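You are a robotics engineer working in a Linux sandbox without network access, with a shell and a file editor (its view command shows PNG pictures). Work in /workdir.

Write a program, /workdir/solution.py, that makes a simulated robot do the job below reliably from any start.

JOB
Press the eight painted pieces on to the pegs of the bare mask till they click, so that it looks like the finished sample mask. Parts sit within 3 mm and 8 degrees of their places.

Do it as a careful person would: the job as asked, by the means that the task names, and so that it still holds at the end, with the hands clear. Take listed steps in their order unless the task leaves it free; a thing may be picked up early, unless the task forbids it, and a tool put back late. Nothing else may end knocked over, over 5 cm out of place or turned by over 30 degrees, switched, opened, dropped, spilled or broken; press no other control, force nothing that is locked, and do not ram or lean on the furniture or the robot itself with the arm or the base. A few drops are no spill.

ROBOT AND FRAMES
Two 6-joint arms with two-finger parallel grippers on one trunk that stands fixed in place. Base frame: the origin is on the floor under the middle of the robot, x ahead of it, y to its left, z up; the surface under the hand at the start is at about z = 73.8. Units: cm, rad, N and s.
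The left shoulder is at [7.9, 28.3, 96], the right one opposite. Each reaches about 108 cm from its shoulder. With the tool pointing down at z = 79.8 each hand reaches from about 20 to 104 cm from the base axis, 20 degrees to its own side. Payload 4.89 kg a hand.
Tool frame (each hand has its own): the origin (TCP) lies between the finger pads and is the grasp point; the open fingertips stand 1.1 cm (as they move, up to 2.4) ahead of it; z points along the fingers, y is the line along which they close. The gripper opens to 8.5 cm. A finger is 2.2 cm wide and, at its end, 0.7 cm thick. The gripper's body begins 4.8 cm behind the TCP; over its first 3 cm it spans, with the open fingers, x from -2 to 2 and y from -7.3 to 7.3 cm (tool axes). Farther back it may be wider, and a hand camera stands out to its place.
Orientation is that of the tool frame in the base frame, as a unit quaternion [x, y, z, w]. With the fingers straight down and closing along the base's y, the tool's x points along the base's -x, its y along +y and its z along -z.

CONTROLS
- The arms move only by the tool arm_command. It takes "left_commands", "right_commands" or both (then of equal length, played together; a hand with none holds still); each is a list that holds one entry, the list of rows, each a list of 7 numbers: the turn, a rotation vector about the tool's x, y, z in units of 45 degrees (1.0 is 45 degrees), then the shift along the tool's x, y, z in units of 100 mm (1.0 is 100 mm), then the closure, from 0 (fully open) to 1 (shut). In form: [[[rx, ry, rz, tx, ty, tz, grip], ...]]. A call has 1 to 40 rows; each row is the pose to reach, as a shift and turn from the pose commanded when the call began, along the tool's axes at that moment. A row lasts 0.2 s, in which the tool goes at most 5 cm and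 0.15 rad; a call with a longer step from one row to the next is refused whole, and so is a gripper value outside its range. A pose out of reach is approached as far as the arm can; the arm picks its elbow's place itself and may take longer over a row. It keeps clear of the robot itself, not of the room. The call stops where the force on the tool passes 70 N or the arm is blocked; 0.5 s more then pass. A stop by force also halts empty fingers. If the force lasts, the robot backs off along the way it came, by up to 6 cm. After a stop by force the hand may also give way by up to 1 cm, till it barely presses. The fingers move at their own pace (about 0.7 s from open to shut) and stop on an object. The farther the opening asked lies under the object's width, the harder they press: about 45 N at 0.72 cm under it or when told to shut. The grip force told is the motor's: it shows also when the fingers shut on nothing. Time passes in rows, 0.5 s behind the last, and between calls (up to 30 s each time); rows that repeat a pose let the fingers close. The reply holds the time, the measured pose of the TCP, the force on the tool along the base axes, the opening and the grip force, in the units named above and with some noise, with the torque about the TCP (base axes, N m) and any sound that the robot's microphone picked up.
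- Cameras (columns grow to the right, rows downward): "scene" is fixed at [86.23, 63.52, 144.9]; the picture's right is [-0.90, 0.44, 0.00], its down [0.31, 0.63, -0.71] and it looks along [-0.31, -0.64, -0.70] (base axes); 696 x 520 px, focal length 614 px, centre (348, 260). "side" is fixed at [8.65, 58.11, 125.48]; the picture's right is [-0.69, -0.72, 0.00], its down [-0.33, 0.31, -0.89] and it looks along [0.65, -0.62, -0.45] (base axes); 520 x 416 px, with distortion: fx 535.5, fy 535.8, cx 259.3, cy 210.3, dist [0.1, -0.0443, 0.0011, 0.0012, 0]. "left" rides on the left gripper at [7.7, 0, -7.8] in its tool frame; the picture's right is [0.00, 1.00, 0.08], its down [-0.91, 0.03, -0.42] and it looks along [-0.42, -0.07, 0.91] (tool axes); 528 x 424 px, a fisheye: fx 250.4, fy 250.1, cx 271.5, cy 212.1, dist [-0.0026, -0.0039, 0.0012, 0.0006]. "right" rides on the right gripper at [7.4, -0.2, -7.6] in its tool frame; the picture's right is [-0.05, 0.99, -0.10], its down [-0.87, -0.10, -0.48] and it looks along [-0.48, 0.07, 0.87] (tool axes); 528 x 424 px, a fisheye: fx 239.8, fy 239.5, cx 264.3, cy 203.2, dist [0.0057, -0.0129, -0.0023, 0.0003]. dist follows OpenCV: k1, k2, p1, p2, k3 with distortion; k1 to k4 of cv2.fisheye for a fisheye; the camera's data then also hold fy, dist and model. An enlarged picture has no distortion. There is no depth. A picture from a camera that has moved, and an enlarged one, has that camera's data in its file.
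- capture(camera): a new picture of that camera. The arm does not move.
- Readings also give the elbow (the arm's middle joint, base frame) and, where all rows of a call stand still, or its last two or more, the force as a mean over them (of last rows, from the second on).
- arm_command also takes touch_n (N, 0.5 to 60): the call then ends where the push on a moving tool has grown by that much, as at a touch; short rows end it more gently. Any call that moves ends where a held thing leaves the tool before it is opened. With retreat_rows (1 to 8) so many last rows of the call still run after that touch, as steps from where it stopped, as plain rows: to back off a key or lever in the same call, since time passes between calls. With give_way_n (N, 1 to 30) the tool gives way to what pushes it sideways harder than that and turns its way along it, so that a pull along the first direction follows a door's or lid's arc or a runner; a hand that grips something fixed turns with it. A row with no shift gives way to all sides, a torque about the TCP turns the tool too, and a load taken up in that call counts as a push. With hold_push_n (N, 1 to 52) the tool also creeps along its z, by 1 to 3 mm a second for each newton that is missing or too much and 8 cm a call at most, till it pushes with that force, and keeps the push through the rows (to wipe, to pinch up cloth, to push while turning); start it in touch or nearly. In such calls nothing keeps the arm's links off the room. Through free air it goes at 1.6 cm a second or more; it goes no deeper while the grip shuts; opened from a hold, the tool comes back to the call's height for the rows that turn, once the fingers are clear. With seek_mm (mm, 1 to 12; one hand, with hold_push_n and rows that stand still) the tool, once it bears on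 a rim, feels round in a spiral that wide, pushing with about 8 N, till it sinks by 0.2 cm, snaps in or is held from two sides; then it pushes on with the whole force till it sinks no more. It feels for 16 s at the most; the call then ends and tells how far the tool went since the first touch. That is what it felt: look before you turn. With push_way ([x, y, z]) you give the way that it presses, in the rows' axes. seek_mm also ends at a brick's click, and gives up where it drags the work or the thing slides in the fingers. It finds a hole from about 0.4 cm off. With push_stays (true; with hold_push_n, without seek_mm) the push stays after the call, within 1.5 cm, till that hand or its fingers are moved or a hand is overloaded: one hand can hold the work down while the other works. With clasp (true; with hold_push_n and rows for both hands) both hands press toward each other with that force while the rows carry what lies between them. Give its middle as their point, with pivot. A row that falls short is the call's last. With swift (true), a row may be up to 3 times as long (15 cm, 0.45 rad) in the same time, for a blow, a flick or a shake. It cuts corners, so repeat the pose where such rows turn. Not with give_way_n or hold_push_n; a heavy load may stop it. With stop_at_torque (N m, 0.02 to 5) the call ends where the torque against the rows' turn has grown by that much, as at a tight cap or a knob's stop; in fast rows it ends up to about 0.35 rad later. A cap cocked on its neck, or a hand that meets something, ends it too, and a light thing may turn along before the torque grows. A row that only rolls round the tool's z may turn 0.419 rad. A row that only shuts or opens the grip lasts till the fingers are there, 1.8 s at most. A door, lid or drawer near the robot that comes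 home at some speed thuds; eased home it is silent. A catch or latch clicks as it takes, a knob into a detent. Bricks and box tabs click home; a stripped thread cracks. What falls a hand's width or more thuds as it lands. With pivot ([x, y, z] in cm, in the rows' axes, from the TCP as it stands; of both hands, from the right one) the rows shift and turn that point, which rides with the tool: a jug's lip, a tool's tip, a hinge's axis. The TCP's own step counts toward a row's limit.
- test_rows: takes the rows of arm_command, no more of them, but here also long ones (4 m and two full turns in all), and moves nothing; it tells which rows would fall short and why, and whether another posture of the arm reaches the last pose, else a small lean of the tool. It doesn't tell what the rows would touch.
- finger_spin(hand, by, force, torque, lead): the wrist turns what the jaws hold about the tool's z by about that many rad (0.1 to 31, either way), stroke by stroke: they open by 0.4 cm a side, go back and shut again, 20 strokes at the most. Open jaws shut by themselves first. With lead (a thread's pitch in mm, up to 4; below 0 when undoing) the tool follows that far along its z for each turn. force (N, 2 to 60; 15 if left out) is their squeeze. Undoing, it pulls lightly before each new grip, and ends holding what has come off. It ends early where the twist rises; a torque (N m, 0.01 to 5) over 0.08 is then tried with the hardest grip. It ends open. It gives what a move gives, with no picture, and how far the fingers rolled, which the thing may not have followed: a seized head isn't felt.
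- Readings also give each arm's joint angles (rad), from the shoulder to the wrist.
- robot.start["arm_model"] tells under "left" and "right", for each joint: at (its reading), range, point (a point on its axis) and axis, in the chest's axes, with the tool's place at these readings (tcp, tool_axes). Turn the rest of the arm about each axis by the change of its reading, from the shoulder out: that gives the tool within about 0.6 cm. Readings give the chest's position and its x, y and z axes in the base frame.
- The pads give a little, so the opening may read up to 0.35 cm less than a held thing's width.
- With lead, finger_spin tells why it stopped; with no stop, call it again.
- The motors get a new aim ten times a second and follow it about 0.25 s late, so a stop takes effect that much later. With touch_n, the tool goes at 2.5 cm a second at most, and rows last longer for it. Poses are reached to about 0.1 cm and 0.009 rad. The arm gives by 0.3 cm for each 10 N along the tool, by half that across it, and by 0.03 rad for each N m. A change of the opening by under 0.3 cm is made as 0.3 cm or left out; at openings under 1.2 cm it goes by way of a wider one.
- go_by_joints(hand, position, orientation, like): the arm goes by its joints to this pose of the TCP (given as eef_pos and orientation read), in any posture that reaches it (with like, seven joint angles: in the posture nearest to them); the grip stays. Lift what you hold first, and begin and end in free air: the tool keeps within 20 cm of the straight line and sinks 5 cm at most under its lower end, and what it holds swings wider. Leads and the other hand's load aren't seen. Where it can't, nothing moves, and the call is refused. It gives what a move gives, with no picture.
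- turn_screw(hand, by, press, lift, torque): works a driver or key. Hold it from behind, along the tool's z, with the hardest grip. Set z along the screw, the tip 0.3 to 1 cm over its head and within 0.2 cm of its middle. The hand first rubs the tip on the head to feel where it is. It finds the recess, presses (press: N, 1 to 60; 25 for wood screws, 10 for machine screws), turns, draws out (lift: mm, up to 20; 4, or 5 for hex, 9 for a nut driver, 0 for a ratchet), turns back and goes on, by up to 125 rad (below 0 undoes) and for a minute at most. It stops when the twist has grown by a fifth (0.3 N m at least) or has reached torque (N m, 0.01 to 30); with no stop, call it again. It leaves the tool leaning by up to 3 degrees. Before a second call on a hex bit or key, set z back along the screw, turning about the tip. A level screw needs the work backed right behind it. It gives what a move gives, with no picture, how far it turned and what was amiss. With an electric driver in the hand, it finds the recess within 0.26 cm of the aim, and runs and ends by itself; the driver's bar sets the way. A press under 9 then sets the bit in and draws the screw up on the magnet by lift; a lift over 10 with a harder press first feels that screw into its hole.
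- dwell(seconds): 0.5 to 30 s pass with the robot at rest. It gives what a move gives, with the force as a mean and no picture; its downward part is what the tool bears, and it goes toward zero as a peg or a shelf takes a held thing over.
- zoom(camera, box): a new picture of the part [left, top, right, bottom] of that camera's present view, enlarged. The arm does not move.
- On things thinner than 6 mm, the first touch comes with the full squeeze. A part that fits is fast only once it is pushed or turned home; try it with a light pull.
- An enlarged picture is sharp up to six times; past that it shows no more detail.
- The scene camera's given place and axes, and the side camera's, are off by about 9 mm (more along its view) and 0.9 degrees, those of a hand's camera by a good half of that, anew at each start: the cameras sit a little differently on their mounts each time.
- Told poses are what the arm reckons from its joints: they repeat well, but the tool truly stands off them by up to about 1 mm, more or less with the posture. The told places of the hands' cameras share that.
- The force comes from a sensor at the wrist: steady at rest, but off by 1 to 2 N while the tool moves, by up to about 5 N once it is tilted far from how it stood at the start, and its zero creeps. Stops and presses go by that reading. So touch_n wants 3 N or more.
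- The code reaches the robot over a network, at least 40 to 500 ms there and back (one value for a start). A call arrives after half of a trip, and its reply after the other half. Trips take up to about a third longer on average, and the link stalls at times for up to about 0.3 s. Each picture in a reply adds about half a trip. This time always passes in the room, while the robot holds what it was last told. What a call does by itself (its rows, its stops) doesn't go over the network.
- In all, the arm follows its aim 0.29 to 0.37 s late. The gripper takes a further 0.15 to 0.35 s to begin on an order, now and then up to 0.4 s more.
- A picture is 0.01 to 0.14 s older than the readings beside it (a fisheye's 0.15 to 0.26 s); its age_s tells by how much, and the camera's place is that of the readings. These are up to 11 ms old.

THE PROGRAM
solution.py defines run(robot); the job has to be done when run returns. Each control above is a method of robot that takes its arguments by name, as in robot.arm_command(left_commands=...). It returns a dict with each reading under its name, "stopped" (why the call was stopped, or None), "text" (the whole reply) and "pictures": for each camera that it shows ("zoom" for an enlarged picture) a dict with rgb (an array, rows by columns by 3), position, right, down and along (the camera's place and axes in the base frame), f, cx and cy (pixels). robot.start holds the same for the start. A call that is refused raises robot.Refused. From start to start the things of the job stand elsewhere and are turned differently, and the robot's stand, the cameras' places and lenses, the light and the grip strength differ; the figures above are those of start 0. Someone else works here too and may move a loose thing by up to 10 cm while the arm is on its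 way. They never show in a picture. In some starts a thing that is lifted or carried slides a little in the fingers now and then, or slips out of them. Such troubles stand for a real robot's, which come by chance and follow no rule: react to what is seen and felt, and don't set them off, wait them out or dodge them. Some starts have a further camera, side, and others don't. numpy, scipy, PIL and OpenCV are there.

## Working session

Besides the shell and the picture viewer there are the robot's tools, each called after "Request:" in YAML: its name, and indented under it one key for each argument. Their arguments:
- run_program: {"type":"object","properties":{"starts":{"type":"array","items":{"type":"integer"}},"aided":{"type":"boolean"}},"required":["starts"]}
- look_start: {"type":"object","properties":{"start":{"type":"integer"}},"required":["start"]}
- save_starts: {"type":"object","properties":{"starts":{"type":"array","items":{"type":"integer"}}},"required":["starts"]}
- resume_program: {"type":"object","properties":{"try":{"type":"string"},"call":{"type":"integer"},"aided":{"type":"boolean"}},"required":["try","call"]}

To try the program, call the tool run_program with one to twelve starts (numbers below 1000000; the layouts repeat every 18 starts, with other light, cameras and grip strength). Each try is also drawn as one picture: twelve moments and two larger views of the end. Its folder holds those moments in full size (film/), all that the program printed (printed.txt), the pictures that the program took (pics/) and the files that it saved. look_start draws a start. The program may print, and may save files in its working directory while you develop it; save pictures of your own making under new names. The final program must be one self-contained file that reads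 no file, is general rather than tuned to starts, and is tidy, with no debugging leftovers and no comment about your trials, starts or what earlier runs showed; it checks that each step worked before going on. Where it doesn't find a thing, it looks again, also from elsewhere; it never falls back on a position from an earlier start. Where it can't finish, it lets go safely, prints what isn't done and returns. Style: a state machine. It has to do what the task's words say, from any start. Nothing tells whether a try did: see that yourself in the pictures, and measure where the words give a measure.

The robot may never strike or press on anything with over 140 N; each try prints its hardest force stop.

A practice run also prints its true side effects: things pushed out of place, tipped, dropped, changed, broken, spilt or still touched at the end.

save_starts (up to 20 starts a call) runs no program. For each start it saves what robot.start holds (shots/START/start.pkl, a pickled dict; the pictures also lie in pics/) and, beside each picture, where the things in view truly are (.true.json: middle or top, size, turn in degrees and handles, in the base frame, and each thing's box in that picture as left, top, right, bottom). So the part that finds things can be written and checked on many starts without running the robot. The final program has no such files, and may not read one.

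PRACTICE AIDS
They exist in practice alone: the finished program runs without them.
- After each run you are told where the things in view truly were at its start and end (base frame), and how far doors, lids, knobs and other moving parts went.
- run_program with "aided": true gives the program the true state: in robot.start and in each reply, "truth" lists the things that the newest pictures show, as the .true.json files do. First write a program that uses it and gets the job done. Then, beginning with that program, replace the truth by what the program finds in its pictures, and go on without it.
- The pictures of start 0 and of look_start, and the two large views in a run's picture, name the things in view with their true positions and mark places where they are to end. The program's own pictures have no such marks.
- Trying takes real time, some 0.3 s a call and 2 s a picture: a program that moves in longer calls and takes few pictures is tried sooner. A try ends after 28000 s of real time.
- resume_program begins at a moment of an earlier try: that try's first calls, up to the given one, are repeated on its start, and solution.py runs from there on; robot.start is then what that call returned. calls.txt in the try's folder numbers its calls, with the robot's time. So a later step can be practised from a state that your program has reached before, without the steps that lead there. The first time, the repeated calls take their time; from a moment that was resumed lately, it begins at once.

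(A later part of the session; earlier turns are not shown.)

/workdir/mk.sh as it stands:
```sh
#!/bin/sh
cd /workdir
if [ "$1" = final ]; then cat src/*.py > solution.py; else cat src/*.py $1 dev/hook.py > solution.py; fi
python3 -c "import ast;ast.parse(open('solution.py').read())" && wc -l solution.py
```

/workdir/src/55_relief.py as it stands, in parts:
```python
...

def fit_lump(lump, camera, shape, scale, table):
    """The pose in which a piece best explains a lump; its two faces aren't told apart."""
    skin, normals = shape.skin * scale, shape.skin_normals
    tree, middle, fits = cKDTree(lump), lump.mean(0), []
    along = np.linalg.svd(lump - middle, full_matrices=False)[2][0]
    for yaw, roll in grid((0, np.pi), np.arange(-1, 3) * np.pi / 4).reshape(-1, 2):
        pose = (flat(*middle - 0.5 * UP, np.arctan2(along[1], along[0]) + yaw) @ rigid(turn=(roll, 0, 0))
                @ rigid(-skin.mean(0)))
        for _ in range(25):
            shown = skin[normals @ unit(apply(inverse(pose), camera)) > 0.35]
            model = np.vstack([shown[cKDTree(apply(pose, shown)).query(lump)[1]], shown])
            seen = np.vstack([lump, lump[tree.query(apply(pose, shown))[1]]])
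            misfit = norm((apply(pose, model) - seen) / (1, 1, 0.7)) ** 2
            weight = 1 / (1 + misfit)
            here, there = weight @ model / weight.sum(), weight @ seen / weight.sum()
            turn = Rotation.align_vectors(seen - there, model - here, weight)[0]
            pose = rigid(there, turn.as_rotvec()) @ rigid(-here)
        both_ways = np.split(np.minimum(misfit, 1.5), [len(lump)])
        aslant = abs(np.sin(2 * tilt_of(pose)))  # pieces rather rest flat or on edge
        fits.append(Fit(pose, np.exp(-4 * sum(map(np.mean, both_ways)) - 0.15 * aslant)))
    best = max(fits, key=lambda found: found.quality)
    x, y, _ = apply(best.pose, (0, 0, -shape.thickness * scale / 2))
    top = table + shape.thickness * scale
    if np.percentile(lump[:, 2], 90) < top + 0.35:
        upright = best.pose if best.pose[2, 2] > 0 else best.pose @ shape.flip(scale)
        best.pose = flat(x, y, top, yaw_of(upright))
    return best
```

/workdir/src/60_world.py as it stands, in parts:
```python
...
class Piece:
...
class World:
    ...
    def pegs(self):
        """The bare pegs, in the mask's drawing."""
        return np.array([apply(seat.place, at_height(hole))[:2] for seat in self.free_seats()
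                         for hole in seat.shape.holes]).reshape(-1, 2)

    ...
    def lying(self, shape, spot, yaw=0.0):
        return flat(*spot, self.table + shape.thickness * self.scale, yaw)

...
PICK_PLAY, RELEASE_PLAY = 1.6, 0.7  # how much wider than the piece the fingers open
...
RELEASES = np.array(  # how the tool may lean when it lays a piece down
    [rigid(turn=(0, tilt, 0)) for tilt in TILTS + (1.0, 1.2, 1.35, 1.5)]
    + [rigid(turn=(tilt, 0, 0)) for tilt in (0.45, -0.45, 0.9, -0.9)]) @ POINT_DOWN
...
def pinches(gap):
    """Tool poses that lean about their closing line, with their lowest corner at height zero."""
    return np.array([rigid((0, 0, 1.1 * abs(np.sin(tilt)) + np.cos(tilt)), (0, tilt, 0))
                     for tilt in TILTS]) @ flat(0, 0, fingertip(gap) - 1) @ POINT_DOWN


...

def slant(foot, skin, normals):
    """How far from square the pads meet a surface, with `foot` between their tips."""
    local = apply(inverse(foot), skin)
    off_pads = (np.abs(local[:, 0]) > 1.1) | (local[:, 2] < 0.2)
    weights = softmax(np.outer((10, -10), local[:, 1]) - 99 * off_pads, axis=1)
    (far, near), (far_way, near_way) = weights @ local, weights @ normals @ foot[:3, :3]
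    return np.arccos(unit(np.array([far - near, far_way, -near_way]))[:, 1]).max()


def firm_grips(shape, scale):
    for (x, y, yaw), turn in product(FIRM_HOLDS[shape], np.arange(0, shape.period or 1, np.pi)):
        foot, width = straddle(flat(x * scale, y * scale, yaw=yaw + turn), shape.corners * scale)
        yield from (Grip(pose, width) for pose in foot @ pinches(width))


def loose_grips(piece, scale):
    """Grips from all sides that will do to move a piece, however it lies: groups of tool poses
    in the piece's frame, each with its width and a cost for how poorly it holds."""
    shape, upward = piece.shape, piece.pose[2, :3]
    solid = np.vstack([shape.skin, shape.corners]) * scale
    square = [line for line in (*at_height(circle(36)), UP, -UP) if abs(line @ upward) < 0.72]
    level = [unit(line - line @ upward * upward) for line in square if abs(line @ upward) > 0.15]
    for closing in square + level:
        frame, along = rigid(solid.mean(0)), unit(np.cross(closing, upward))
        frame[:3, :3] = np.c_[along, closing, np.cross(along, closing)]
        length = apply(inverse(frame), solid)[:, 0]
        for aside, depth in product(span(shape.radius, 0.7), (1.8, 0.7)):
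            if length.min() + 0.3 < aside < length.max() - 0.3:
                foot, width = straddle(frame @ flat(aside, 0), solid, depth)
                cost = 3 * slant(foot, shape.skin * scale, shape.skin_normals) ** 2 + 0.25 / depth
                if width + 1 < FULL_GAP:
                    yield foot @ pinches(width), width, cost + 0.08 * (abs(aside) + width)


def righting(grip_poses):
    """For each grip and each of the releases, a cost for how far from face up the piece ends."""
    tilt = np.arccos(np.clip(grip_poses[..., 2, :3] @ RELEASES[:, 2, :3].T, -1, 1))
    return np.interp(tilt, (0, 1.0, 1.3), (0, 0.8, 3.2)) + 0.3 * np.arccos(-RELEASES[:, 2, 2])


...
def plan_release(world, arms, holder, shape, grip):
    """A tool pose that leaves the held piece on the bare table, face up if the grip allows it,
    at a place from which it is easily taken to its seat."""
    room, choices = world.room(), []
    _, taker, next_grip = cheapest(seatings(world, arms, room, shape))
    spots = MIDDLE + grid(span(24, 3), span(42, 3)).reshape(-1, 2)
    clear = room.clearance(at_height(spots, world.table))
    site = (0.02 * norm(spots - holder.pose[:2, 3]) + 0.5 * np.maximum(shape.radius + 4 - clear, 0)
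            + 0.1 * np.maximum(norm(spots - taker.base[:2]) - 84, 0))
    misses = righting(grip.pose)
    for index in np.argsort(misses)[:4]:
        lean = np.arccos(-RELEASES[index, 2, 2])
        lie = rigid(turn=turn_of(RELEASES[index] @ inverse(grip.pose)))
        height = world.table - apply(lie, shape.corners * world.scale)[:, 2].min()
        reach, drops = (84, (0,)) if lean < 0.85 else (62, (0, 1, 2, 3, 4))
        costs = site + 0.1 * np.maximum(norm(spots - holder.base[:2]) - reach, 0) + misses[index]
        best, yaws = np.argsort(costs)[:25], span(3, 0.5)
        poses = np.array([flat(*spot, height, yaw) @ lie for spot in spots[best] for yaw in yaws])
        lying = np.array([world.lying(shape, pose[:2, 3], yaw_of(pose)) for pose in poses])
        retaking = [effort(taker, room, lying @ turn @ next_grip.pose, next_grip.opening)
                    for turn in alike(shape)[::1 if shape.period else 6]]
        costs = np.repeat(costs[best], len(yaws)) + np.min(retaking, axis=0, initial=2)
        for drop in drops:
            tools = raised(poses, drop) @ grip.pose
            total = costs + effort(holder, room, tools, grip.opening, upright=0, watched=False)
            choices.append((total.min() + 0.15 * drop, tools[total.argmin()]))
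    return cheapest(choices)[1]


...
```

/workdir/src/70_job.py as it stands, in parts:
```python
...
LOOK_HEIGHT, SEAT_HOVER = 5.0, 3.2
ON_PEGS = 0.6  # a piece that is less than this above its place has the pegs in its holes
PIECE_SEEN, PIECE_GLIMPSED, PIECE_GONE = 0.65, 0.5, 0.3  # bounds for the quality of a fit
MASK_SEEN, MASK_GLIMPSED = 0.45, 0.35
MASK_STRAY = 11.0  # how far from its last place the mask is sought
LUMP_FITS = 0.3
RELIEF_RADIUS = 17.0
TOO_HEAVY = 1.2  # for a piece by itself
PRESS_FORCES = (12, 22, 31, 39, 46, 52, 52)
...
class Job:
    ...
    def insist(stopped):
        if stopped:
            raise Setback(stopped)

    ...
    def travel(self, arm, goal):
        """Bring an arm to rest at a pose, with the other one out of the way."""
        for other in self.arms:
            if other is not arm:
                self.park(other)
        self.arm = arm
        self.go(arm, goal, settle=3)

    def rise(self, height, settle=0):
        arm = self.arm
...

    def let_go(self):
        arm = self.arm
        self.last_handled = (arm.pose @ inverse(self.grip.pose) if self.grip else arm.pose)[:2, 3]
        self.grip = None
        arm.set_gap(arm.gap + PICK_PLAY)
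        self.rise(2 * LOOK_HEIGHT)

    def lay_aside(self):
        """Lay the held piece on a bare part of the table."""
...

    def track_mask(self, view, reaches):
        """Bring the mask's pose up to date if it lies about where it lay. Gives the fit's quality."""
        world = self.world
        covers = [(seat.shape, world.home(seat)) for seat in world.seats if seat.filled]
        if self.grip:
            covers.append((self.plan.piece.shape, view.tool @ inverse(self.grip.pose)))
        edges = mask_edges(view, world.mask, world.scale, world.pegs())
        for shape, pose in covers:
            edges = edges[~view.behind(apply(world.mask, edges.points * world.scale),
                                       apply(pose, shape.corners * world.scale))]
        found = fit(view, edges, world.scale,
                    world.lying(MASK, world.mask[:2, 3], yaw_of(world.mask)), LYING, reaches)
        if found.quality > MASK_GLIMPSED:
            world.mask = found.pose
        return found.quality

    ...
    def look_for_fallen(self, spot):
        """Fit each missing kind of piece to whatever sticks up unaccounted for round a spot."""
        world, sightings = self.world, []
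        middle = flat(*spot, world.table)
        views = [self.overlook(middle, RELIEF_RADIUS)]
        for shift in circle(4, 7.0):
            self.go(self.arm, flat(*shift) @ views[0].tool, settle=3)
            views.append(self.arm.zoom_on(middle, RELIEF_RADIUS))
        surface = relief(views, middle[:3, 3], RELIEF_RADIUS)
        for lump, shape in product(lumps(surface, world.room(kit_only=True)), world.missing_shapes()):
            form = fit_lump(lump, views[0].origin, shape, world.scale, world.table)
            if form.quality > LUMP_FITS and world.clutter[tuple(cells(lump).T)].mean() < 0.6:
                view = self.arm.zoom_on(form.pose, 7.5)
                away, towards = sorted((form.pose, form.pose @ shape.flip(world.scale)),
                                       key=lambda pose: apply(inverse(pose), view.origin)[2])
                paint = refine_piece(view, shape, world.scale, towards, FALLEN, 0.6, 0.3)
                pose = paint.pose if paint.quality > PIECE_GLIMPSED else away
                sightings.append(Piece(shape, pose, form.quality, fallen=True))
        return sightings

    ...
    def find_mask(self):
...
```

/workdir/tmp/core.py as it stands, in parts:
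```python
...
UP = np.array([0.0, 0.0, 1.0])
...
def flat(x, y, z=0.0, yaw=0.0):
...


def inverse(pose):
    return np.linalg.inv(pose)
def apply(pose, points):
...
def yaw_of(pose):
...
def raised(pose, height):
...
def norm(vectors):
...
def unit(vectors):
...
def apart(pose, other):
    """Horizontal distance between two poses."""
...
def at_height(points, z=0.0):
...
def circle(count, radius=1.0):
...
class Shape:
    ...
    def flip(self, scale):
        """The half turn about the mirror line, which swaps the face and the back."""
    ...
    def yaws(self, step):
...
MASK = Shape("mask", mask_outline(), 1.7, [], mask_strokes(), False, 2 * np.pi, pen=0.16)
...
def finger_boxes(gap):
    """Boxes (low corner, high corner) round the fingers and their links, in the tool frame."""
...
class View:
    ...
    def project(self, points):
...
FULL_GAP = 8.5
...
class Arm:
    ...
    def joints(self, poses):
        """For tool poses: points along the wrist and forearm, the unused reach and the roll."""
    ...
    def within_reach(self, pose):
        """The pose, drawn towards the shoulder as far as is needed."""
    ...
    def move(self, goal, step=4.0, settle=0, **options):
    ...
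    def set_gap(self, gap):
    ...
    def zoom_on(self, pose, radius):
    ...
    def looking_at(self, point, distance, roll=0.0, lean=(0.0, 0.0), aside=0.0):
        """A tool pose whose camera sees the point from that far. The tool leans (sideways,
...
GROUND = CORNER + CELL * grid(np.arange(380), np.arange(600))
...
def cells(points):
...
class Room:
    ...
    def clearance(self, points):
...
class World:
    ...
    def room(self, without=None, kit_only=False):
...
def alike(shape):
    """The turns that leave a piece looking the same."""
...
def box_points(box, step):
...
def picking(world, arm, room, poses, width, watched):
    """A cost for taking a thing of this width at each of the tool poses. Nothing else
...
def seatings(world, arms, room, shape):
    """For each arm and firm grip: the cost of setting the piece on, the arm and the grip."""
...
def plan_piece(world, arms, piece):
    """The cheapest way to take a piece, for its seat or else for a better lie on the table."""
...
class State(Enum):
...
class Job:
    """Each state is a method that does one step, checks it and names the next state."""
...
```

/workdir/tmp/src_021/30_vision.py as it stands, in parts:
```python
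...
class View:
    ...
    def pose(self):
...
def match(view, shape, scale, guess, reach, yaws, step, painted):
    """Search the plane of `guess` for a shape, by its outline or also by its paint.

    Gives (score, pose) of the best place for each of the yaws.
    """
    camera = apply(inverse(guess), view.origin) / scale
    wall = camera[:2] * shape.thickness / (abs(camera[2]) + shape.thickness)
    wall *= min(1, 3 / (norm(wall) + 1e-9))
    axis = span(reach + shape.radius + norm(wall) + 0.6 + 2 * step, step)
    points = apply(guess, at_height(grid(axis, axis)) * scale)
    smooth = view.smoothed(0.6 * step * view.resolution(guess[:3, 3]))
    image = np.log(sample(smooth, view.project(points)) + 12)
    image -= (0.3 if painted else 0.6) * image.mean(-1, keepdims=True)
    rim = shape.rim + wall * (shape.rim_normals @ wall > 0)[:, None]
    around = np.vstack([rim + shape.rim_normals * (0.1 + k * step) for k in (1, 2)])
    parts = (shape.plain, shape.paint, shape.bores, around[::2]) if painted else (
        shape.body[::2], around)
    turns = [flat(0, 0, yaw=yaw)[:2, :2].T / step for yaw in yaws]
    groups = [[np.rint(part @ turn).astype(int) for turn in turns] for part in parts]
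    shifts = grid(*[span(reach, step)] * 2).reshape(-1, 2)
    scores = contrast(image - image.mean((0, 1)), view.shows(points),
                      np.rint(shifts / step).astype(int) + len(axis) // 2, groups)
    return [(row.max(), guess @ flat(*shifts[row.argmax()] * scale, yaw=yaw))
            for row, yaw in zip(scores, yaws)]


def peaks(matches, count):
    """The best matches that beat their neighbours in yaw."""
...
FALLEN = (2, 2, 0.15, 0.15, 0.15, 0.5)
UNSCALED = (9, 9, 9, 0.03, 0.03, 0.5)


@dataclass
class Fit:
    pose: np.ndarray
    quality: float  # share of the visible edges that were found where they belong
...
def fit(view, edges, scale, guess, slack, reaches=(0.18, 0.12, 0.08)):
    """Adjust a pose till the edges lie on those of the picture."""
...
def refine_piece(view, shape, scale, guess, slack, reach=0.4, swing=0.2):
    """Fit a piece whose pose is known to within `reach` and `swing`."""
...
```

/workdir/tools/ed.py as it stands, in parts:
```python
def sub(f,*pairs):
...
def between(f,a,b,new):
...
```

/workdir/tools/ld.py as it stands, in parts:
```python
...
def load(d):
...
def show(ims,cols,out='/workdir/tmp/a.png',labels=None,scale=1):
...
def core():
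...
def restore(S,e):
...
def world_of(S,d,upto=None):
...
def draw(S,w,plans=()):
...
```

View /workdir/tmp/a.png

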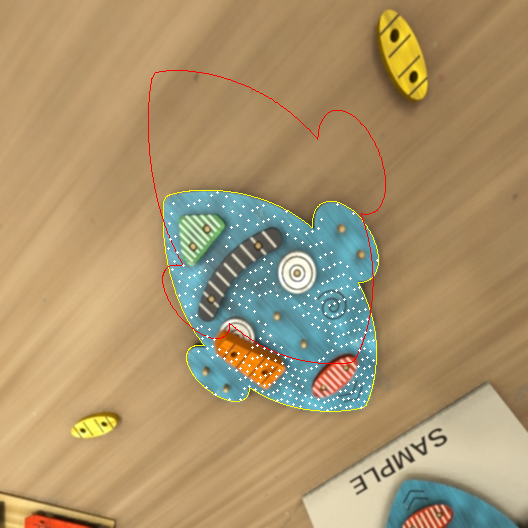

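```bash
cd /workdir && python3 - <<'E'
import sys; sys.path.insert(0,'tools')
from ed import *
sub('30_vision.py',('''    rim = shape.rim + wall''','''    if shape is MASK:  # whatever may lie on it, all that counts is whether a spot is teal
        image = np.clip(image[..., :1] - image, -0.4, -0.1)
    rim = shape.rim + wall'''))
between('60_world.py','def slant','def firm_grips','''def contact(foot, skin, normals):
    """How pads with `foot` between their tips meet a surface: how far askew they touch,
    which turns the piece, and how much of a wedge they hold, which squeezes it out."""
    local = apply(inverse(foot), skin)
    off_pads = (np.abs(local[:, 0]) > 1.1) | (local[:, 2] < 0.2)
    weights = softmax(np.outer((15, -15), local[:, 1]) - 200 * off_pads, axis=1)
    (far, near), ways = weights @ local, unit(weights @ normals @ foot[:3, :3])
    skew = np.arccos(np.clip([unit(far - near)[1], ways[0, 1], -ways[1, 1]], -1, 1)).max()
    return skew, norm(ways.mean(0))


''')
sub('60_world.py',('''                cost = 3 * slant(foot, shape.skin * scale, shape.skin_normals) ** 2 + 0.25 / depth
                if width + 1 < FULL_GAP:
                    yield foot @ pinches(width), width, cost + 0.08 * (abs(aside) + width)
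''','''                skew, wedge = contact(foot, shape.skin * scale, shape.skin_normals)
                cost = 3 * skew ** 2 + 20 * wedge ** 2 + 0.25 / depth + 0.08 * (abs(aside) + width)
                if wedge < 0.22 and width + 1 < FULL_GAP:
                    yield foot @ pinches(width), width, cost
'''),
('''    return np.interp(tilt, (0, 1.0, 1.3), (0, 0.8, 3.2)) + 0.3 * np.arccos(-RELEASES[:, 2, 2])
''','''    lean, finger_beneath = np.arccos(-RELEASES[:, 2, 2]), np.abs(RELEASES[:, 2, 1])
    return np.interp(tilt, (0, 1.0, 1.3), (0, 0.8, 4.5)) + 0.3 * lean + 1.5 * finger_beneath ** 2
'''),
('np.argsort(costs)[:25]','np.argsort(costs)[:80]'))
sub('55_relief.py',('''def fit_lump(''','''def tell_faces(view, shape, scale, pose):
    """Settle a pose that the form alone gave: the face in view is the painted one or the back."""
    facing = unit(apply(inverse(pose), view.origin))[2]
    shown = pose if facing > 0 else pose @ shape.flip(scale)
    if abs(facing) > 0.75:
        shown = peaks(match(view, shape, scale, shown, 1.2, shape.yaws(0.1), 0.12, True), 1)[0][1]
    paint = refine_piece(view, shape, scale, shown, FALLEN, 0.6, 0.3)
    return paint.pose if paint.quality > PIECE_GLIMPSED else shown @ shape.flip(scale)


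def fit_lump('''))
between('70_job.py','''                view = self.arm.zoom_on(form.pose, 7.5)''','''                sightings.append(Piece(shape, pose, form.quality, fallen=True))''','''                pose = tell_faces(self.face(form.pose), shape, world.scale, form.pose)
''')
sub('70_job.py',('''PIECE_SEEN, PIECE_GLIMPSED, PIECE_GONE = 0.65, 0.5, 0.3  # bounds for the quality of a fit
MASK_SEEN, MASK_GLIMPSED = 0.45, 0.35
''',''),('TOO_HEAVY = 1.2','TOO_HEAVY = 1.8'),
('''    def track_mask(self''','''    def face(self, pose):
        """An enlarged picture of a fallen piece; from the side, if it stands on edge."""
        arm, point, normal = self.arm, pose[:3, 3], pose[:3, 2]
        if abs(normal[2]) < 0.6:
            outward = at_height(unit((point - arm.base)[:2]))
            lean = 0.55 * np.array([np.cross(UP, outward), outward]) @ normal
            self.travel(arm, arm.looking_at(point, 50, lean=lean * np.sign(lean[1])))
        return arm.zoom_on(pose, 7.5)

    def track_mask(self'''),
('''        arm.set_gap(arm.gap + PICK_PLAY)
        self.rise(2 * LOOK_HEIGHT)
''','''        arm.set_gap(arm.gap + PICK_PLAY)
        self.insist(arm.move(arm.within_reach(raised(arm.pose @ flat(0, 0, -3.5), 0.3)), 0.7))
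        self.rise(LOOK_HEIGHT)
'''))
sub('30_vision.py',('''UNSCALED = (9, 9, 9, 0.03, 0.03, 0.5)
''','''UNSCALED = (9, 9, 9, 0.03, 0.03, 0.5)

# Bounds for the quality of a fit.
PIECE_SEEN, PIECE_GLIMPSED, PIECE_GONE = 0.65, 0.5, 0.3
MASK_SEEN, MASK_GLIMPSED = 0.45, 0.35
'''))
E
cat > tmp/t1.py <<'E'
import sys; sys.path.insert(0,'tools')
from ld import *
import glob,os
from multiprocessing import Pool
def job(d):
    S=core(); out=[]; D=load(d)['log']; prev=None
    cal=[e for e in D if e['st'] and e['st']['scale']!=1][0]['st']['mask']; seen=set()
    for k,e in enumerate(D):
        first=e['state']!=prev; prev=e['state']
        if e['state']=='calibrate' or (first and e['state'] in('find_mask','final_check') and e['st']['mask'] is not None and sum(e['st']['filled']) not in seen):
            J,v=restore(S,e); w=J.world; c=e['state']=='calibrate'
            if not c: seen.add(sum(e['st']['filled']))
            g=w.lying(S.MASK,w.mask[:2,3]); M=S.peaks(S.match(v,S.MASK,w.scale,g,4 if c else 11,S.MASK.yaws(0.1),0.5,False),6)
            ok=[S.apart(p,w.mask)<3 and abs(np.sin(S.yaw_of(p)-S.yaw_of(w.mask)))<.3 for s,p in M]
            f=S.find_mask(v,w.scale,g,w.pegs(),4 if c else 11,S.UNSCALED if c else S.LYING)
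            out.append((c,max([s for (s,p),o in zip(M,ok) if o],default=0)/max([s for (s,p),o in zip(M,ok) if not o],default=.01),f.quality))
    o=np.array(out); c=o[:,0]>0
    return '%s:%.1f,%.2f/%.1f,%.2f'%(d[9:],*o[c,1:].min(0),*o[~c,1:].min(0))
if __name__=='__main__':
    ds=[os.path.basename(d) for d in sorted(glob.glob('runs/01[13]*')+glob.glob('runs/023*7'))]
    print('  '.join(Pool(2).map(job,ds,1)))
E
time python3 tmp/t1.py; python3 dev/t_plan.py 011_start3 023_start39 011_start8 013_start13 013_start17
```

```text
011_start3 crest [102.   1.] cost 3.67 right w 3.8 lean 0.80 spare 0.8 roll 2.8 False t 0.9
023_start39 crest [102.   1.] cost 3.52 right w 3.7 lean 0.80 spare 1.3 roll 2.8 False t 0.9
011_start8 eye [106.  14.] cost 2.59 left w 3.4 lean 0.80 spare 1.1 roll 2.8 True t 0.9
013_start13 brow [ 83. -10.] cost 1.36 right w 1.6 lean 0.00 spare 9.4 roll -0.9 False t 1.6
013_start13 ear [ 79. -21.] cost 2.01 right w 5.1 lean 0.00 spare 16.7 roll 1.9 False t 0.9
013_start13 mouth [100.  38.] cost 2.13 left w 5.3 lean 0.12 spare 1.5 roll -0.3 False t 0.8
013_start17 eye [95. -2.] cost 0.98 right w 3.0 lean 0.36 spare 2.4 roll 2.6 True t 0.2
013_start17 brow [84. 18.] cost 1.58 left w 1.6 lean 0.24 spare 8.1 roll 1.3 False t 1.5multiprocessing.pool.RemoteTraceback: 
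"""
Traceback (most recent call last):
  File "/workdir/tmp/t1.py", line 18, in job
    return '%s:%.1f,%.2f/%.1f,%.2f'%(d[9:],*o[c,1:].min(0),*o[~c,1:].min(0))
                                                            ~~~~~~~~~~~~^^^
ValueError: zero-size array to reduction operation minimum which has no identity
"""

The above exception was the direct cause of the following exception:

Traceback (most recent call last):
  File "/workdir/tmp/t1.py", line 21, in <module>
    print('  '.join(Pool(2).map(job,ds,1)))
                    ~~~~~~~~~~~^^^^^^^^^^
ValueError: zero-size array to reduction operation minimum which has no identity

real	0m39.186s
user	1m10.578s
sys	0m2.414s
```

```bash
cd /workdir && sed -i 's/\*o\[~c,1:\].min(0)/*o[~c,1:].min(0,initial=9)/' tmp/t1.py && python3 tmp/t1.py; cat > tmp/v.py <<'E'
import sys,time; sys.path.insert(0,'/workdir/tools')
from ld import *
S=core(); ims=[]; lab=[]
for d,n,x in (('011_start3','crest',102),('023_start39','crest',102),('013_start13','mouth',100),('013_start13','ear',79),('013_start13','brow',83),('011_start8','eye',106)):
    w,arms,D=world_of(S,d); L=D['log']
    p=min([p for p in w.pieces if p.shape.name==n],key=lambda p:abs(p.pose[0,3]-x))
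    best=None
    for e in L:
        if e['state']=='find_pieces':
            v=restore(S,e)[1]; dd=np.linalg.norm(v.project(p.pose[:3,3])-v.size/2)
            if best is None or dd<best[0]-20: best=(dd,v)
        elif best: break
    v=best[1]; r=S.plan_piece(w,arms,p); T=p.pose@r.grip.pose; im=v.rgb.copy()
    for g in (r.grip.width,r.grip.opening):
        for b in S.finger_boxes(g)[0::4]:
            c=np.array(np.meshgrid(*zip(*b))).reshape(3,-1).T; cv2.polylines(im,[cv2.convexHull(v.project(S.apply(T,c)).astype(np.int32))],True,(255,255,255),2)
    near=(w.chart.heights>0)&(np.linalg.norm(S.GROUND-p.pose[:2,3],axis=-1)<9)
    for q in v.project(S.at_height(S.GROUND[near][::3],w.table)).astype(int): cv2.circle(im,tuple(q.tolist()),1,(255,0,0),-1)
    ims.append(cv2.resize(im,(400,400),interpolation=cv2.INTER_AREA)); lab.append('%s c%.1f'%(d[9:],r.cost))
show(ims,3,labels=lab)
E
python3 tmp/v.py
```

```text
1:1.6,0.72/2.8,0.76  2:2.0,0.76/3.2,0.86  3:2.6,0.72/2.5,0.79  4:2.1,0.73/2.5,0.86  5:1.5,0.80/2.7,0.83  6:1.0,0.78/3.1,0.83  7:2.4,0.67/3.2,0.82  8:2.5,0.74/3.1,0.82  11:1.9,0.67/3.0,0.73  12:1.8,0.73/2.5,0.82  13:1.8,0.69/3.0,0.89  14:1.5,0.75/3.2,0.87  15:1.8,0.70/2.2,0.77  16:2.5,0.73/3.1,0.84  17:1.1,0.80/9.0,9.00  18:2.1,0.75/2.7,0.85  27:2.4,0.65/2.3,0.59  37:1.7,0.67/2.3,0.69
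```

View /workdir/tmp/a.png

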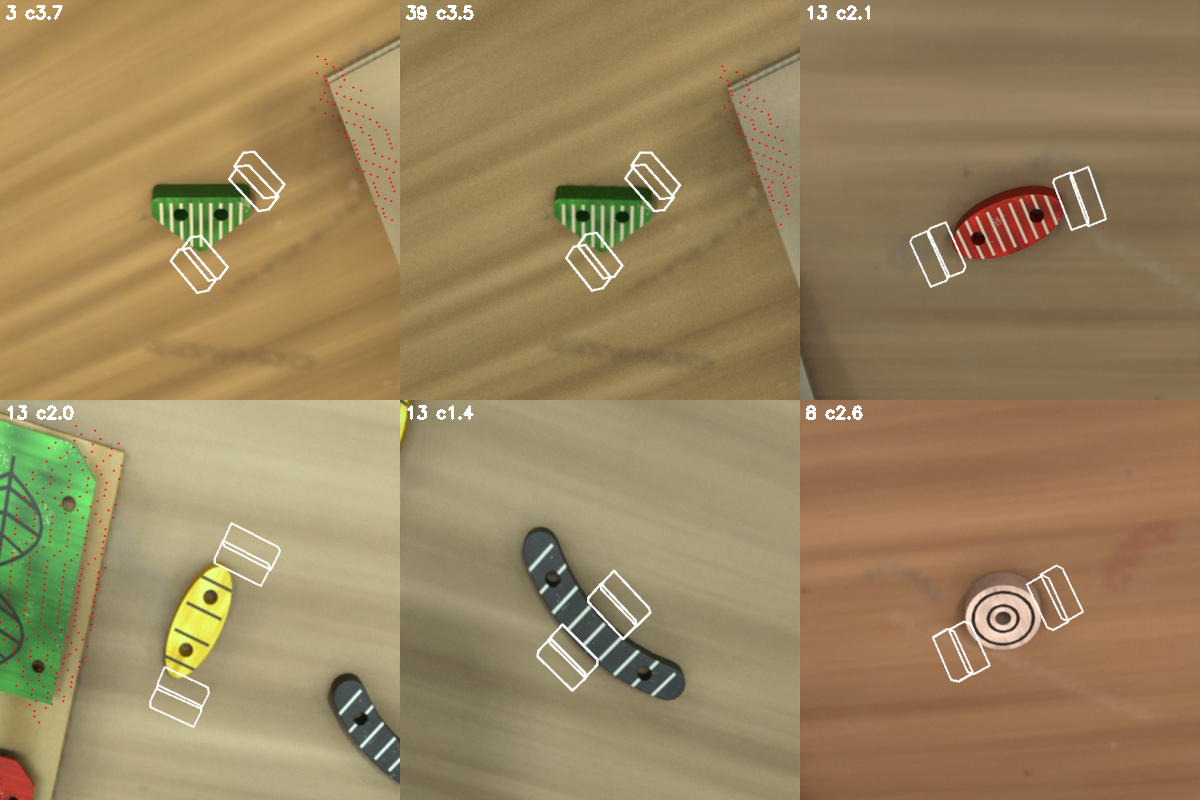

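```bash
cd /workdir && grep -h "plan \(mouth\|ear\|brow\)" runs/013_start13/dbg.txt | head -8; cat > dev/t_why.py <<'E'
import sys,time; sys.path.insert(0,'/workdir/tools')
from ld import *
S=core(); ims=[]
for d,n,x in (('011_start3','crest',102),('013_start13','mouth',100),('013_start13','ear',79),('013_start13','brow',83)):
    w,arms,D=world_of(S,d)
    p=min([p for p in w.pieces if p.shape.name==n],key=lambda p:abs(p.pose[0,3]-x)); room=w.room(without=p)
    R=[]
    for c,arm,g in S.seatings(w,arms,room,p.shape):
        P=p.pose@S.alike(p.shape)@g.pose; k=S.picking(w,arm,room,P,g.width,True); R.append((k.min(),c,arm,P[k.argmin()],g))
    pl=[]
    for k,c,arm,T,g in sorted(R,key=lambda r:r[0])[:2]:
        cl=[round(float(room.clearance(S.apply(T,S.box_points(b,1.))).min()),1) for b in S.finger_boxes(g.opening)+S.BODY_BOXES]
        print(d[9:],n,'pick %.2f seat %.2f'%(k,c),arm.name,'w %.1f lean %.2f'%(g.width,np.arccos(-T[2,2].clip(-1,1))),cl,room.clearance(arm.joints(T)[0]-5*S.UP).round(1))
        pl.append((arm,T,g.opening))
    if n!='brow':
        c=S.cells(p.pose[:3,3]); ims.append(cv2.resize(draw(S,w,pl[:1])[c[0]-130:c[0]+70,c[1]-100:c[1]+100],(450,450),interpolation=0))
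show(ims,3)
E
python3 dev/t_why.py
```

```text
  plan brow [ 82.5 -10.2] cost 1.385 right w 1.613 lean 0.0 spare 9.427 roll -0.892 DETOUR 
  plan brow [ 82.  -11.1] cost 0.526 left w 1.613 lean 0.119 spare 1.782 roll -0.593 direct 
  plan mouth [99.6 37.6] cost 2.018 left w 5.175 lean 0.12 spare 1.768 roll -0.067 DETOUR LOOSE
  plan mouth [99.6 37.6] cost 3.585 left w 5.175 lean 0.12 spare 1.768 roll -0.067 DETOUR LOOSE
  plan ear [ 78.7 -21.2] cost 1.978 right w 4.986 lean 0.12 spare 16.257 roll 1.68 DETOUR LOOSE
  plan ear [77.4 42.8] cost 0.158 left w 2.092 lean 0.0 spare 21.288 roll 1.061 direct 
  plan mouth [99.6 37.6] cost 3.204 left w 5.175 lean 0.12 spare 1.768 roll -0.067 DETOUR LOOSE
  plan ear [ 78.7 -21.2] cost 1.98 right w 4.986 lean 0.12 spare 16.257 roll 1.68 DETOUR LOOSE
3 crest pick 5.50 seat 2.27 left w 4.6 lean 0.65 [2.6, 1.6, -0.9, -1.6, 8.9, 8.6, 8.1, 6.1, 1.4, 4.4, 3.3] [16.7 21.1 15.3 26.6 36.8]
3 crest pick 10.79 seat 5.44 left w 4.6 lean 0.80 [2.6, 1.3, -1.1, -1.6, 9.2, 8.4, 8.0, 5.9, 1.2, 3.7, 3.3] [18.2 21.6 15.9 26.1 37.2]
13 mouth pick 2.05 seat 0.30 left w 2.5 lean 0.24 [8.4, 8.6, 8.6, 8.7, 9.5, 9.7, 9.8, 10.2, 10.0, 3.0, 8.3] [19.  18.3  8.5  2.9 10.5]
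13 mouth pick 2.32 seat 0.62 left w 2.5 lean 0.24 [9.5, 9.7, 9.8, 10.2, 8.4, 8.6, 8.6, 8.7, 10.0, 16.3, 8.3] [19.  18.3  8.5  2.9 10.5]
13 ear pick 3.65 seat 0.20 right w 2.1 lean 0.12 [4.1, 3.7, 6.4, 5.6, 1.6, 1.1, -0.6, -2.1, 1.4, 4.8, 1.9] [22.4 29.7 24.8 32.4 31.9]
13 ear pick 3.81 seat 0.33 right w 2.1 lean 0.12 [1.6, 1.1, -0.6, -2.1, 4.1, 3.7, 6.4, 5.6, 1.4, 2.1, 1.9] [22.4 29.7 24.8 32.4 31.9]
13 brow pick 0.02 seat inf right w 1.6 lean 0.00 [9.6, 9.6, 11.5, 10.5, 8.1, 7.6, 5.2, 3.3, 6.1, 6.2, 5.3] [27.  29.8 18.8 26.2 34.6]
13 brow pick 0.10 seat inf right w 1.6 lean 0.00 [8.1, 7.6, 5.2, 3.3, 9.6, 9.6, 11.5, 10.5, 6.1, 6.7, 5.3] [27.  29.8 18.8 26.2 34.6]
```

View /workdir/tmp/a.png

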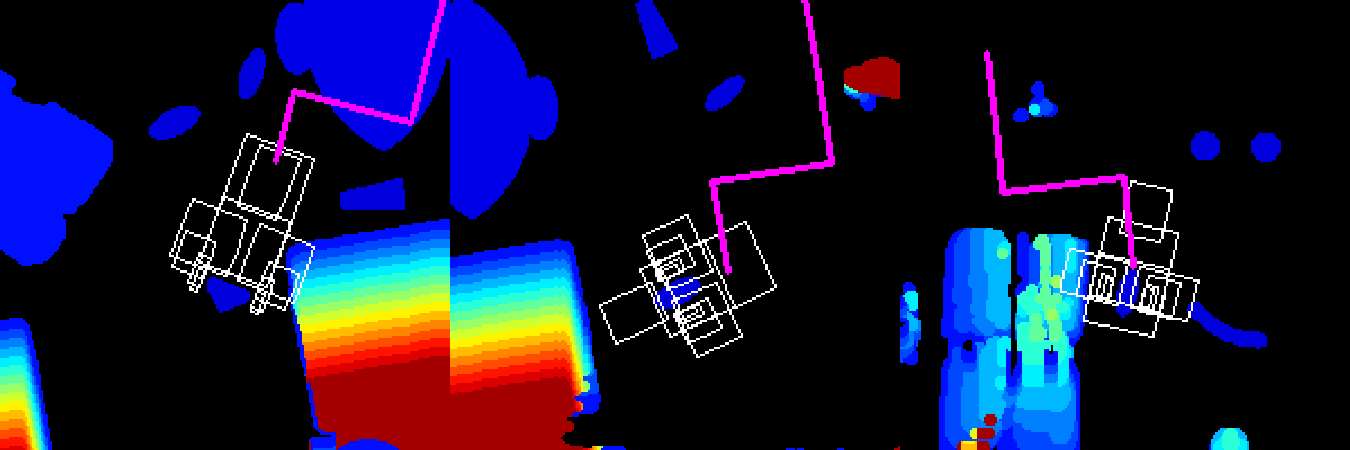

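```bash
cd /workdir && cat > dev/exp5.py <<'E'


def _choose(s):
    w = s.world
    if not hasattr(s, 'easy'):
        s.easy = [p for p in w.pieces if plan_piece(w, s.arms, p).cost < 1.0]
    todo = [p for p in w.pieces if all(p.shape is not q.shape or apart(p.pose, q.pose) > 9 for q in s.easy)]
    if not todo: return State.FINISH
    s.plan = min((plan_piece(w, s.arms, p) for p in todo), key=lambda p: p.cost)
    return State.APPROACH if np.isfinite(s.plan.cost) and s.visits[State.RECOVER] < 2 else State.FINISH
Job.choose = _choose
Job.report = lambda s: None
E
./mk.sh dev/exp5.py
```

```text
1881 solution.py
```

Request:
run_program:
  starts: [3,21,39,57,13,31]

```text
start 3: the program ran to its end; ended at 257 s after 120 calls; force stops 0; side effects: none; picture: runs/024_start3/film.png
truly, at the start (base frame, cm): bare mask middle [72.9, 17.4, 75.7], turned -86.0 degrees; mask nose middle [91.7, 17.1, 75.2], turned -173.0 degrees; mask eye middle [68.0, -9.6, 74.8], turned 40.0 degrees; mask eye middle [76.9, 42.4, 74.8], turned 133.0 degrees; mask brow middle [86.1, 47.2, 74.8], turned 117.0 degrees; mask mouth middle [83.4, -4.9, 74.8], turned 115.0 degrees; mask ear middle [65.6, 44.0, 74.8], turned -41.0 degrees; mask ear middle [78.1, 3.7, 74.8], turned 72.0 degrees; mask crest middle [102.7, 0.6, 74.8], turned -111.0 degrees; ink cube middle [44.6, 78.0, 75.2], turned -64.0 degrees; washi tape middle [56.0, 82.2, 75.1], turned -36.0 degrees; green tag middle [79.2, -29.6, 76.0], turned 58.0 degrees; red tag middle [86.3, -18.3, 76.0], turned 58.0 degrees
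truly, at the end (base frame, cm): bare mask middle [72.9, 17.3, 75.7], turned -86.0 degrees; mask nose middle [91.7, 17.1, 75.2], turned -173.0 degrees; mask eye middle [68.0, -9.6, 74.8], turned 40.0 degrees; mask eye middle [76.9, 42.4, 74.8], turned 133.0 degrees; mask brow middle [86.1, 47.2, 74.8], turned 117.0 degrees; mask mouth middle [83.4, -4.9, 74.8], turned 115.0 degrees; mask ear middle [65.6, 44.0, 74.8], turned -41.0 degrees; mask ear middle [78.1, 3.7, 74.8], turned 72.0 degrees; mask crest middle [83.2, 18.1, 76.6], turned -85.0 degrees

start 21: the program ran to its end; ended at 250 s after 125 calls; force stops 0; side effects: none; picture: runs/024_start21/film.png
truly, at the start (base frame, cm): bare mask middle [72.9, 17.4, 75.7], turned -86.0 degrees; mask nose middle [91.7, 17.1, 75.2], turned -173.0 degrees; mask eye middle [68.0, -9.6, 74.8], turned 40.0 degrees; mask eye middle [76.9, 42.4, 74.8], turned 133.0 degrees; mask brow middle [86.1, 47.2, 74.8], turned 117.0 degrees; mask mouth middle [83.4, -4.9, 74.8], turned 115.0 degrees; mask ear middle [65.6, 44.0, 74.8], turned -41.0 degrees; mask ear middle [78.1, 3.7, 74.8], turned 72.0 degrees; mask crest middle [102.7, 0.6, 74.8], turned -111.0 degrees; green tag middle [79.2, -29.6, 76.0], turned 58.0 degrees; red tag middle [86.3, -18.3, 76.0], turned 58.0 degrees; glue bottle middle [101.8, 54.3, 83.0], turned -151.0 degrees
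truly, at the end (base frame, cm): bare mask middle [72.9, 17.4, 75.7], turned -86.0 degrees; mask nose middle [91.7, 17.1, 75.2], turned -173.0 degrees; mask eye middle [68.0, -9.6, 74.8], turned 40.0 degrees; mask eye middle [76.9, 42.4, 74.8], turned 133.0 degrees; mask brow middle [86.1, 47.2, 74.8], turned 117.0 degrees; mask mouth middle [83.4, -4.9, 74.8], turned 115.0 degrees; mask ear middle [65.6, 44.0, 74.8], turned -41.0 degrees; mask ear middle [78.1, 3.7, 74.8], turned 72.0 degrees; mask crest middle [83.2, 18.2, 76.6], turned -85.0 degrees

start 39: the program ran to its end; ended at 265 s after 119 calls; force stops 0; side effects: none; picture: runs/024_start39/film.png
truly, at the start (base frame, cm): bare mask middle [72.9, 17.4, 75.7], turned -86.0 degrees; mask nose middle [91.7, 17.1, 75.2], turned -173.0 degrees; mask eye middle [68.0, -9.6, 74.8], turned 40.0 degrees; mask eye middle [76.9, 42.4, 74.8], turned 133.0 degrees; mask brow middle [86.1, 47.2, 74.8], turned 117.0 degrees; mask mouth middle [83.4, -4.9, 74.8], turned 115.0 degrees; mask ear middle [65.6, 44.0, 74.8], turned -41.0 degrees; mask ear middle [78.1, 3.7, 74.8], turned 72.0 degrees; mask crest middle [102.7, 0.6, 74.8], turned -111.0 degrees; red tag middle [86.3, -18.3, 76.0], turned 58.0 degrees; green tag middle [79.2, -29.6, 76.0], turned 58.0 degrees; drying board middle [86.3, -26.2, 75.1], turned -32.0 degrees; blue tag middle [93.4, -22.8, 76.0], turned -122.0 degrees; orange tag middle [86.3, -34.0, 76.0], turned 58.0 degrees
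truly, at the end (base frame, cm): bare mask middle [73.1, 17.2, 75.7], turned -83.0 degrees; mask nose middle [91.7, 17.1, 75.2], turned -173.0 degrees; mask eye middle [68.0, -9.6, 74.8], turned 40.0 degrees; mask eye middle [76.9, 42.4, 74.8], turned 133.0 degrees; mask brow middle [86.1, 47.2, 74.8], turned 117.0 degrees; mask mouth middle [83.4, -4.9, 74.8], turned 115.0 degrees; mask ear middle [65.6, 44.0, 74.8], turned -41.0 degrees; mask ear middle [78.1, 3.7, 74.8], turned 72.0 degrees; mask crest middle [83.4, 18.4, 76.6], turned -83.0 degrees

start 57: the program ran to its end; ended at 284 s after 162 calls; force stops 0; side effects: none; picture: runs/024_start57/film.png
truly, at the start (base frame, cm): bare mask middle [72.9, 17.4, 75.7], turned -86.0 degrees; mask nose middle [91.7, 17.1, 75.2], turned -173.0 degrees; mask eye middle [68.0, -9.6, 74.8], turned 40.0 degrees; mask eye middle [76.9, 42.4, 74.8], turned 133.0 degrees; mask brow middle [86.1, 47.2, 74.8], turned 117.0 degrees; mask mouth middle [83.4, -4.9, 74.8], turned 115.0 degrees; mask ear middle [65.6, 44.0, 74.8], turned -41.0 degrees; mask ear middle [78.1, 3.7, 74.8], turned 72.0 degrees; mask crest middle [102.7, 0.6, 74.8], turned -111.0 degrees; green tag middle [79.2, -29.6, 76.0], turned 58.0 degrees; red tag middle [86.3, -18.3, 76.0], turned 58.0 degrees
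truly, at the end (base frame, cm): bare mask middle [72.9, 17.4, 75.7], turned -86.0 degrees; mask nose middle [91.7, 17.1, 75.2], turned -173.0 degrees; mask eye middle [68.0, -9.6, 74.8], turned 40.0 degrees; mask eye middle [76.9, 42.4, 74.8], turned 133.0 degrees; mask brow middle [86.1, 47.2, 74.8], turned 117.0 degrees; mask mouth middle [83.4, -4.9, 74.8], turned 115.0 degrees; mask ear middle [65.6, 44.0, 74.8], turned -41.0 degrees; mask ear middle [78.1, 3.7, 74.8], turned 72.0 degrees; mask crest middle [105.5, 0.9, 74.8], turned -154.0 degrees

start 13: the program ran to its end; ended at 451 s after 190 calls; force stops 0; side effects: none; picture: runs/024_start13/film.png
truly, at the start (base frame, cm): bare mask middle [79.0, 14.3, 75.8], turned -87.0 degrees; mask nose middle [70.0, 35.1, 75.3], turned 114.0 degrees; mask eye middle [62.3, -5.7, 75.0], turned 169.0 degrees; mask eye middle [62.2, -12.4, 75.0], turned -69.0 degrees; mask brow middle [82.5, -10.2, 75.0], turned -116.0 degrees; mask mouth middle [99.5, 37.7, 75.0], turned -66.0 degrees; mask ear middle [77.4, 42.9, 75.0], turned 41.0 degrees; mask ear middle [78.6, -21.1, 75.0], turned 77.0 degrees; mask crest middle [58.0, 18.9, 75.0], turned 46.0 degrees; brown paint bottle middle [57.4, -31.3, 79.4], turned 108.0 degrees; glue bottle middle [75.4, 58.4, 83.2], turned 92.0 degrees; green tag middle [77.9, -29.1, 76.3], turned -3.0 degrees; ink cube middle [46.2, 71.8, 75.4], turned -113.0 degrees; orange tag middle [77.4, -37.5, 76.3], turned -3.0 degrees; washi tape middle [59.0, 76.1, 75.5], turned -105.0 degrees
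truly, at the end (base frame, cm): bare mask middle [79.0, 14.4, 75.8], turned -87.0 degrees; mask nose middle [70.0, 35.1, 75.3], turned 114.0 degrees; mask eye middle [62.3, -5.7, 75.0], turned 169.0 degrees; mask eye middle [62.2, -12.4, 75.0], turned -69.0 degrees; mask brow middle [84.4, 14.7, 76.7], turned -87.0 degrees; mask mouth middle [71.9, 14.0, 76.7], turned -86.0 degrees; mask ear middle [77.4, 42.9, 75.0], turned 41.0 degrees; mask ear middle [80.0, 6.1, 76.7], turned -88.0 degrees; mask crest middle [58.0, 18.9, 75.0], turned 46.0 degrees; brown paint bottle middle [57.4, -31.3, 79.4], turned 108.0 degrees; ink cube middle [46.2, 71.8, 75.4], turned -113.0 degrees
truly, parts that move: kit box right front ear turns from 90 (shut) to 0 (open) degrees: -0 at the start, -0 to -0 on the way, -0 at the end; kit box right side turns from 90 (shut) to 0 (open) degrees: 0 at the start, 0 to 0 on the way, 0 at the end; kit box right back ear turns from 90 (shut) to 0 (open) degrees: 0 at the start, 0 to 0 on the way, 0 at the end

start 31: the program ran to its end; ended at 443 s after 183 calls; force stops 0; side effects: none; picture: runs/024_start31/film.png
truly, at the start (base frame, cm): bare mask middle [79.0, 14.3, 75.8], turned -87.0 degrees; mask nose middle [70.0, 35.1, 75.3], turned 114.0 degrees; mask eye middle [62.3, -5.7, 75.0], turned 169.0 degrees; mask eye middle [62.2, -12.4, 75.0], turned -69.0 degrees; mask brow middle [82.5, -10.2, 75.0], turned -116.0 degrees; mask mouth middle [99.5, 37.7, 75.0], turned -66.0 degrees; mask ear middle [77.4, 42.9, 75.0], turned 41.0 degrees; mask ear middle [78.6, -21.1, 75.0], turned 77.0 degrees; mask crest middle [58.0, 18.9, 75.0], turned 46.0 degrees; brown paint bottle middle [57.4, -31.3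, 79.4], turned 108.0 degrees; green tag middle [77.9, -29.1, 76.3], turned -3.0 degrees; glue bottle middle [75.4, 58.4, 83.2], turned 92.0 degrees; orange tag middle [77.4, -37.5, 76.3], turned -3.0 degrees; drying board middle [84.4, -33.7, 75.3], turned -93.0 degrees; green paint bottle middle [96.1, -9.7, 79.4], turned 104.0 degrees; red tag middle [91.3, -29.9, 76.3], turned -3.0 degrees
truly, at the end (base frame, cm): bare mask middle [78.9, 14.3, 75.8], turned -87.0 degrees; mask nose middle [70.0, 35.1, 75.3], turned 114.0 degrees; mask eye middle [62.3, -5.7, 75.0], turned 169.0 degrees; mask eye middle [62.2, -12.4, 75.0], turned -69.0 degrees; mask brow middle [84.3, 14.6, 76.7], turned -87.0 degrees; mask mouth middle [71.8, 13.9, 76.7], turned -87.0 degrees; mask ear middle [77.4, 42.9, 75.0], turned 41.0 degrees; mask ear middle [79.9, 6.0, 76.7], turned -87.0 degrees; mask crest middle [58.0, 18.9, 75.0], turned 46.0 degrees; brown paint bottle middle [57.4, -31.3, 79.4], turned 108.0 degrees; ink cube middle [46.2, 71.8, 75.4], turned -113.0 degrees
```

```bash
cd /workdir && ./mk.sh final && python3 tools/rep.py s 24; for s in 3 21 39 57; do tools/g.sh 24_$s crest 1; done
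```

```text
1809 solution.py
024_start21 SmKf CR:gD CR:+ . [('1.05', '74.087', '0.107')] snap 22 ['22'] 
024_start39 SmKf CR:gD CR:+ . [('1.051', '74.16', '0.114')] snap 31 ['21'] 
024_start3 SmKf CR:gD CR:+ . [('1.051', '74.207', '0.089')] snap 39 ['21'] 
024_start31 SmKf BR:gD BR:+ EA:gD EA:+ MO:gD MO:+ . [('0.952', '74.382', '0.081')] snap - 31 22 ['34'] 
024_start57 SmKf CR:gRSmf . [('1.05', '74.116', '0.08')] snap  ['32'] 
024_start13 SmKf BR:gD BR:+ EA:gD EA:+ MO:gD MO:+ . [('0.951', '74.385', '0.076')] snap 31 39 - ['35'] 
6 crest [102. 0.8] cost 3.518 right w 3.74 lean 0.8 DETOUR :: z76.83 Fz1.1 gap 5.32 0.0 | z76.84 Fz1.0 gap 3.64 20.6 | z81.83 Fz0.6 gap 3.64 20.5
6 crest [102. 0.8] cost 3.519 right w 3.738 lean 0.8 DETOUR :: z76.63 Fz-0.2 gap 5.33 0.1 | z76.65 Fz0.0 gap 3.64 81.5 | z81.65 Fz-1.3 gap 3.64 81.7
6 crest [101.9 0.9] cost 3.515 right w 3.74 lean 0.8 DETOUR :: z76.85 Fz0.3 gap 5.33 0.0 | z76.86 Fz0.1 gap 3.65 58.0 | z81.74 Fz-0.1 gap 3.65 58.4
6 crest [102. 0.9] cost 4.886 left w 4.584 lean 0.65 DETOUR :: z77.03 Fz-0.1 gap 6.23 0.1 | z77.12 Fz0.6 gap 0.0 67.7 STOP  the held thing left the tool
```

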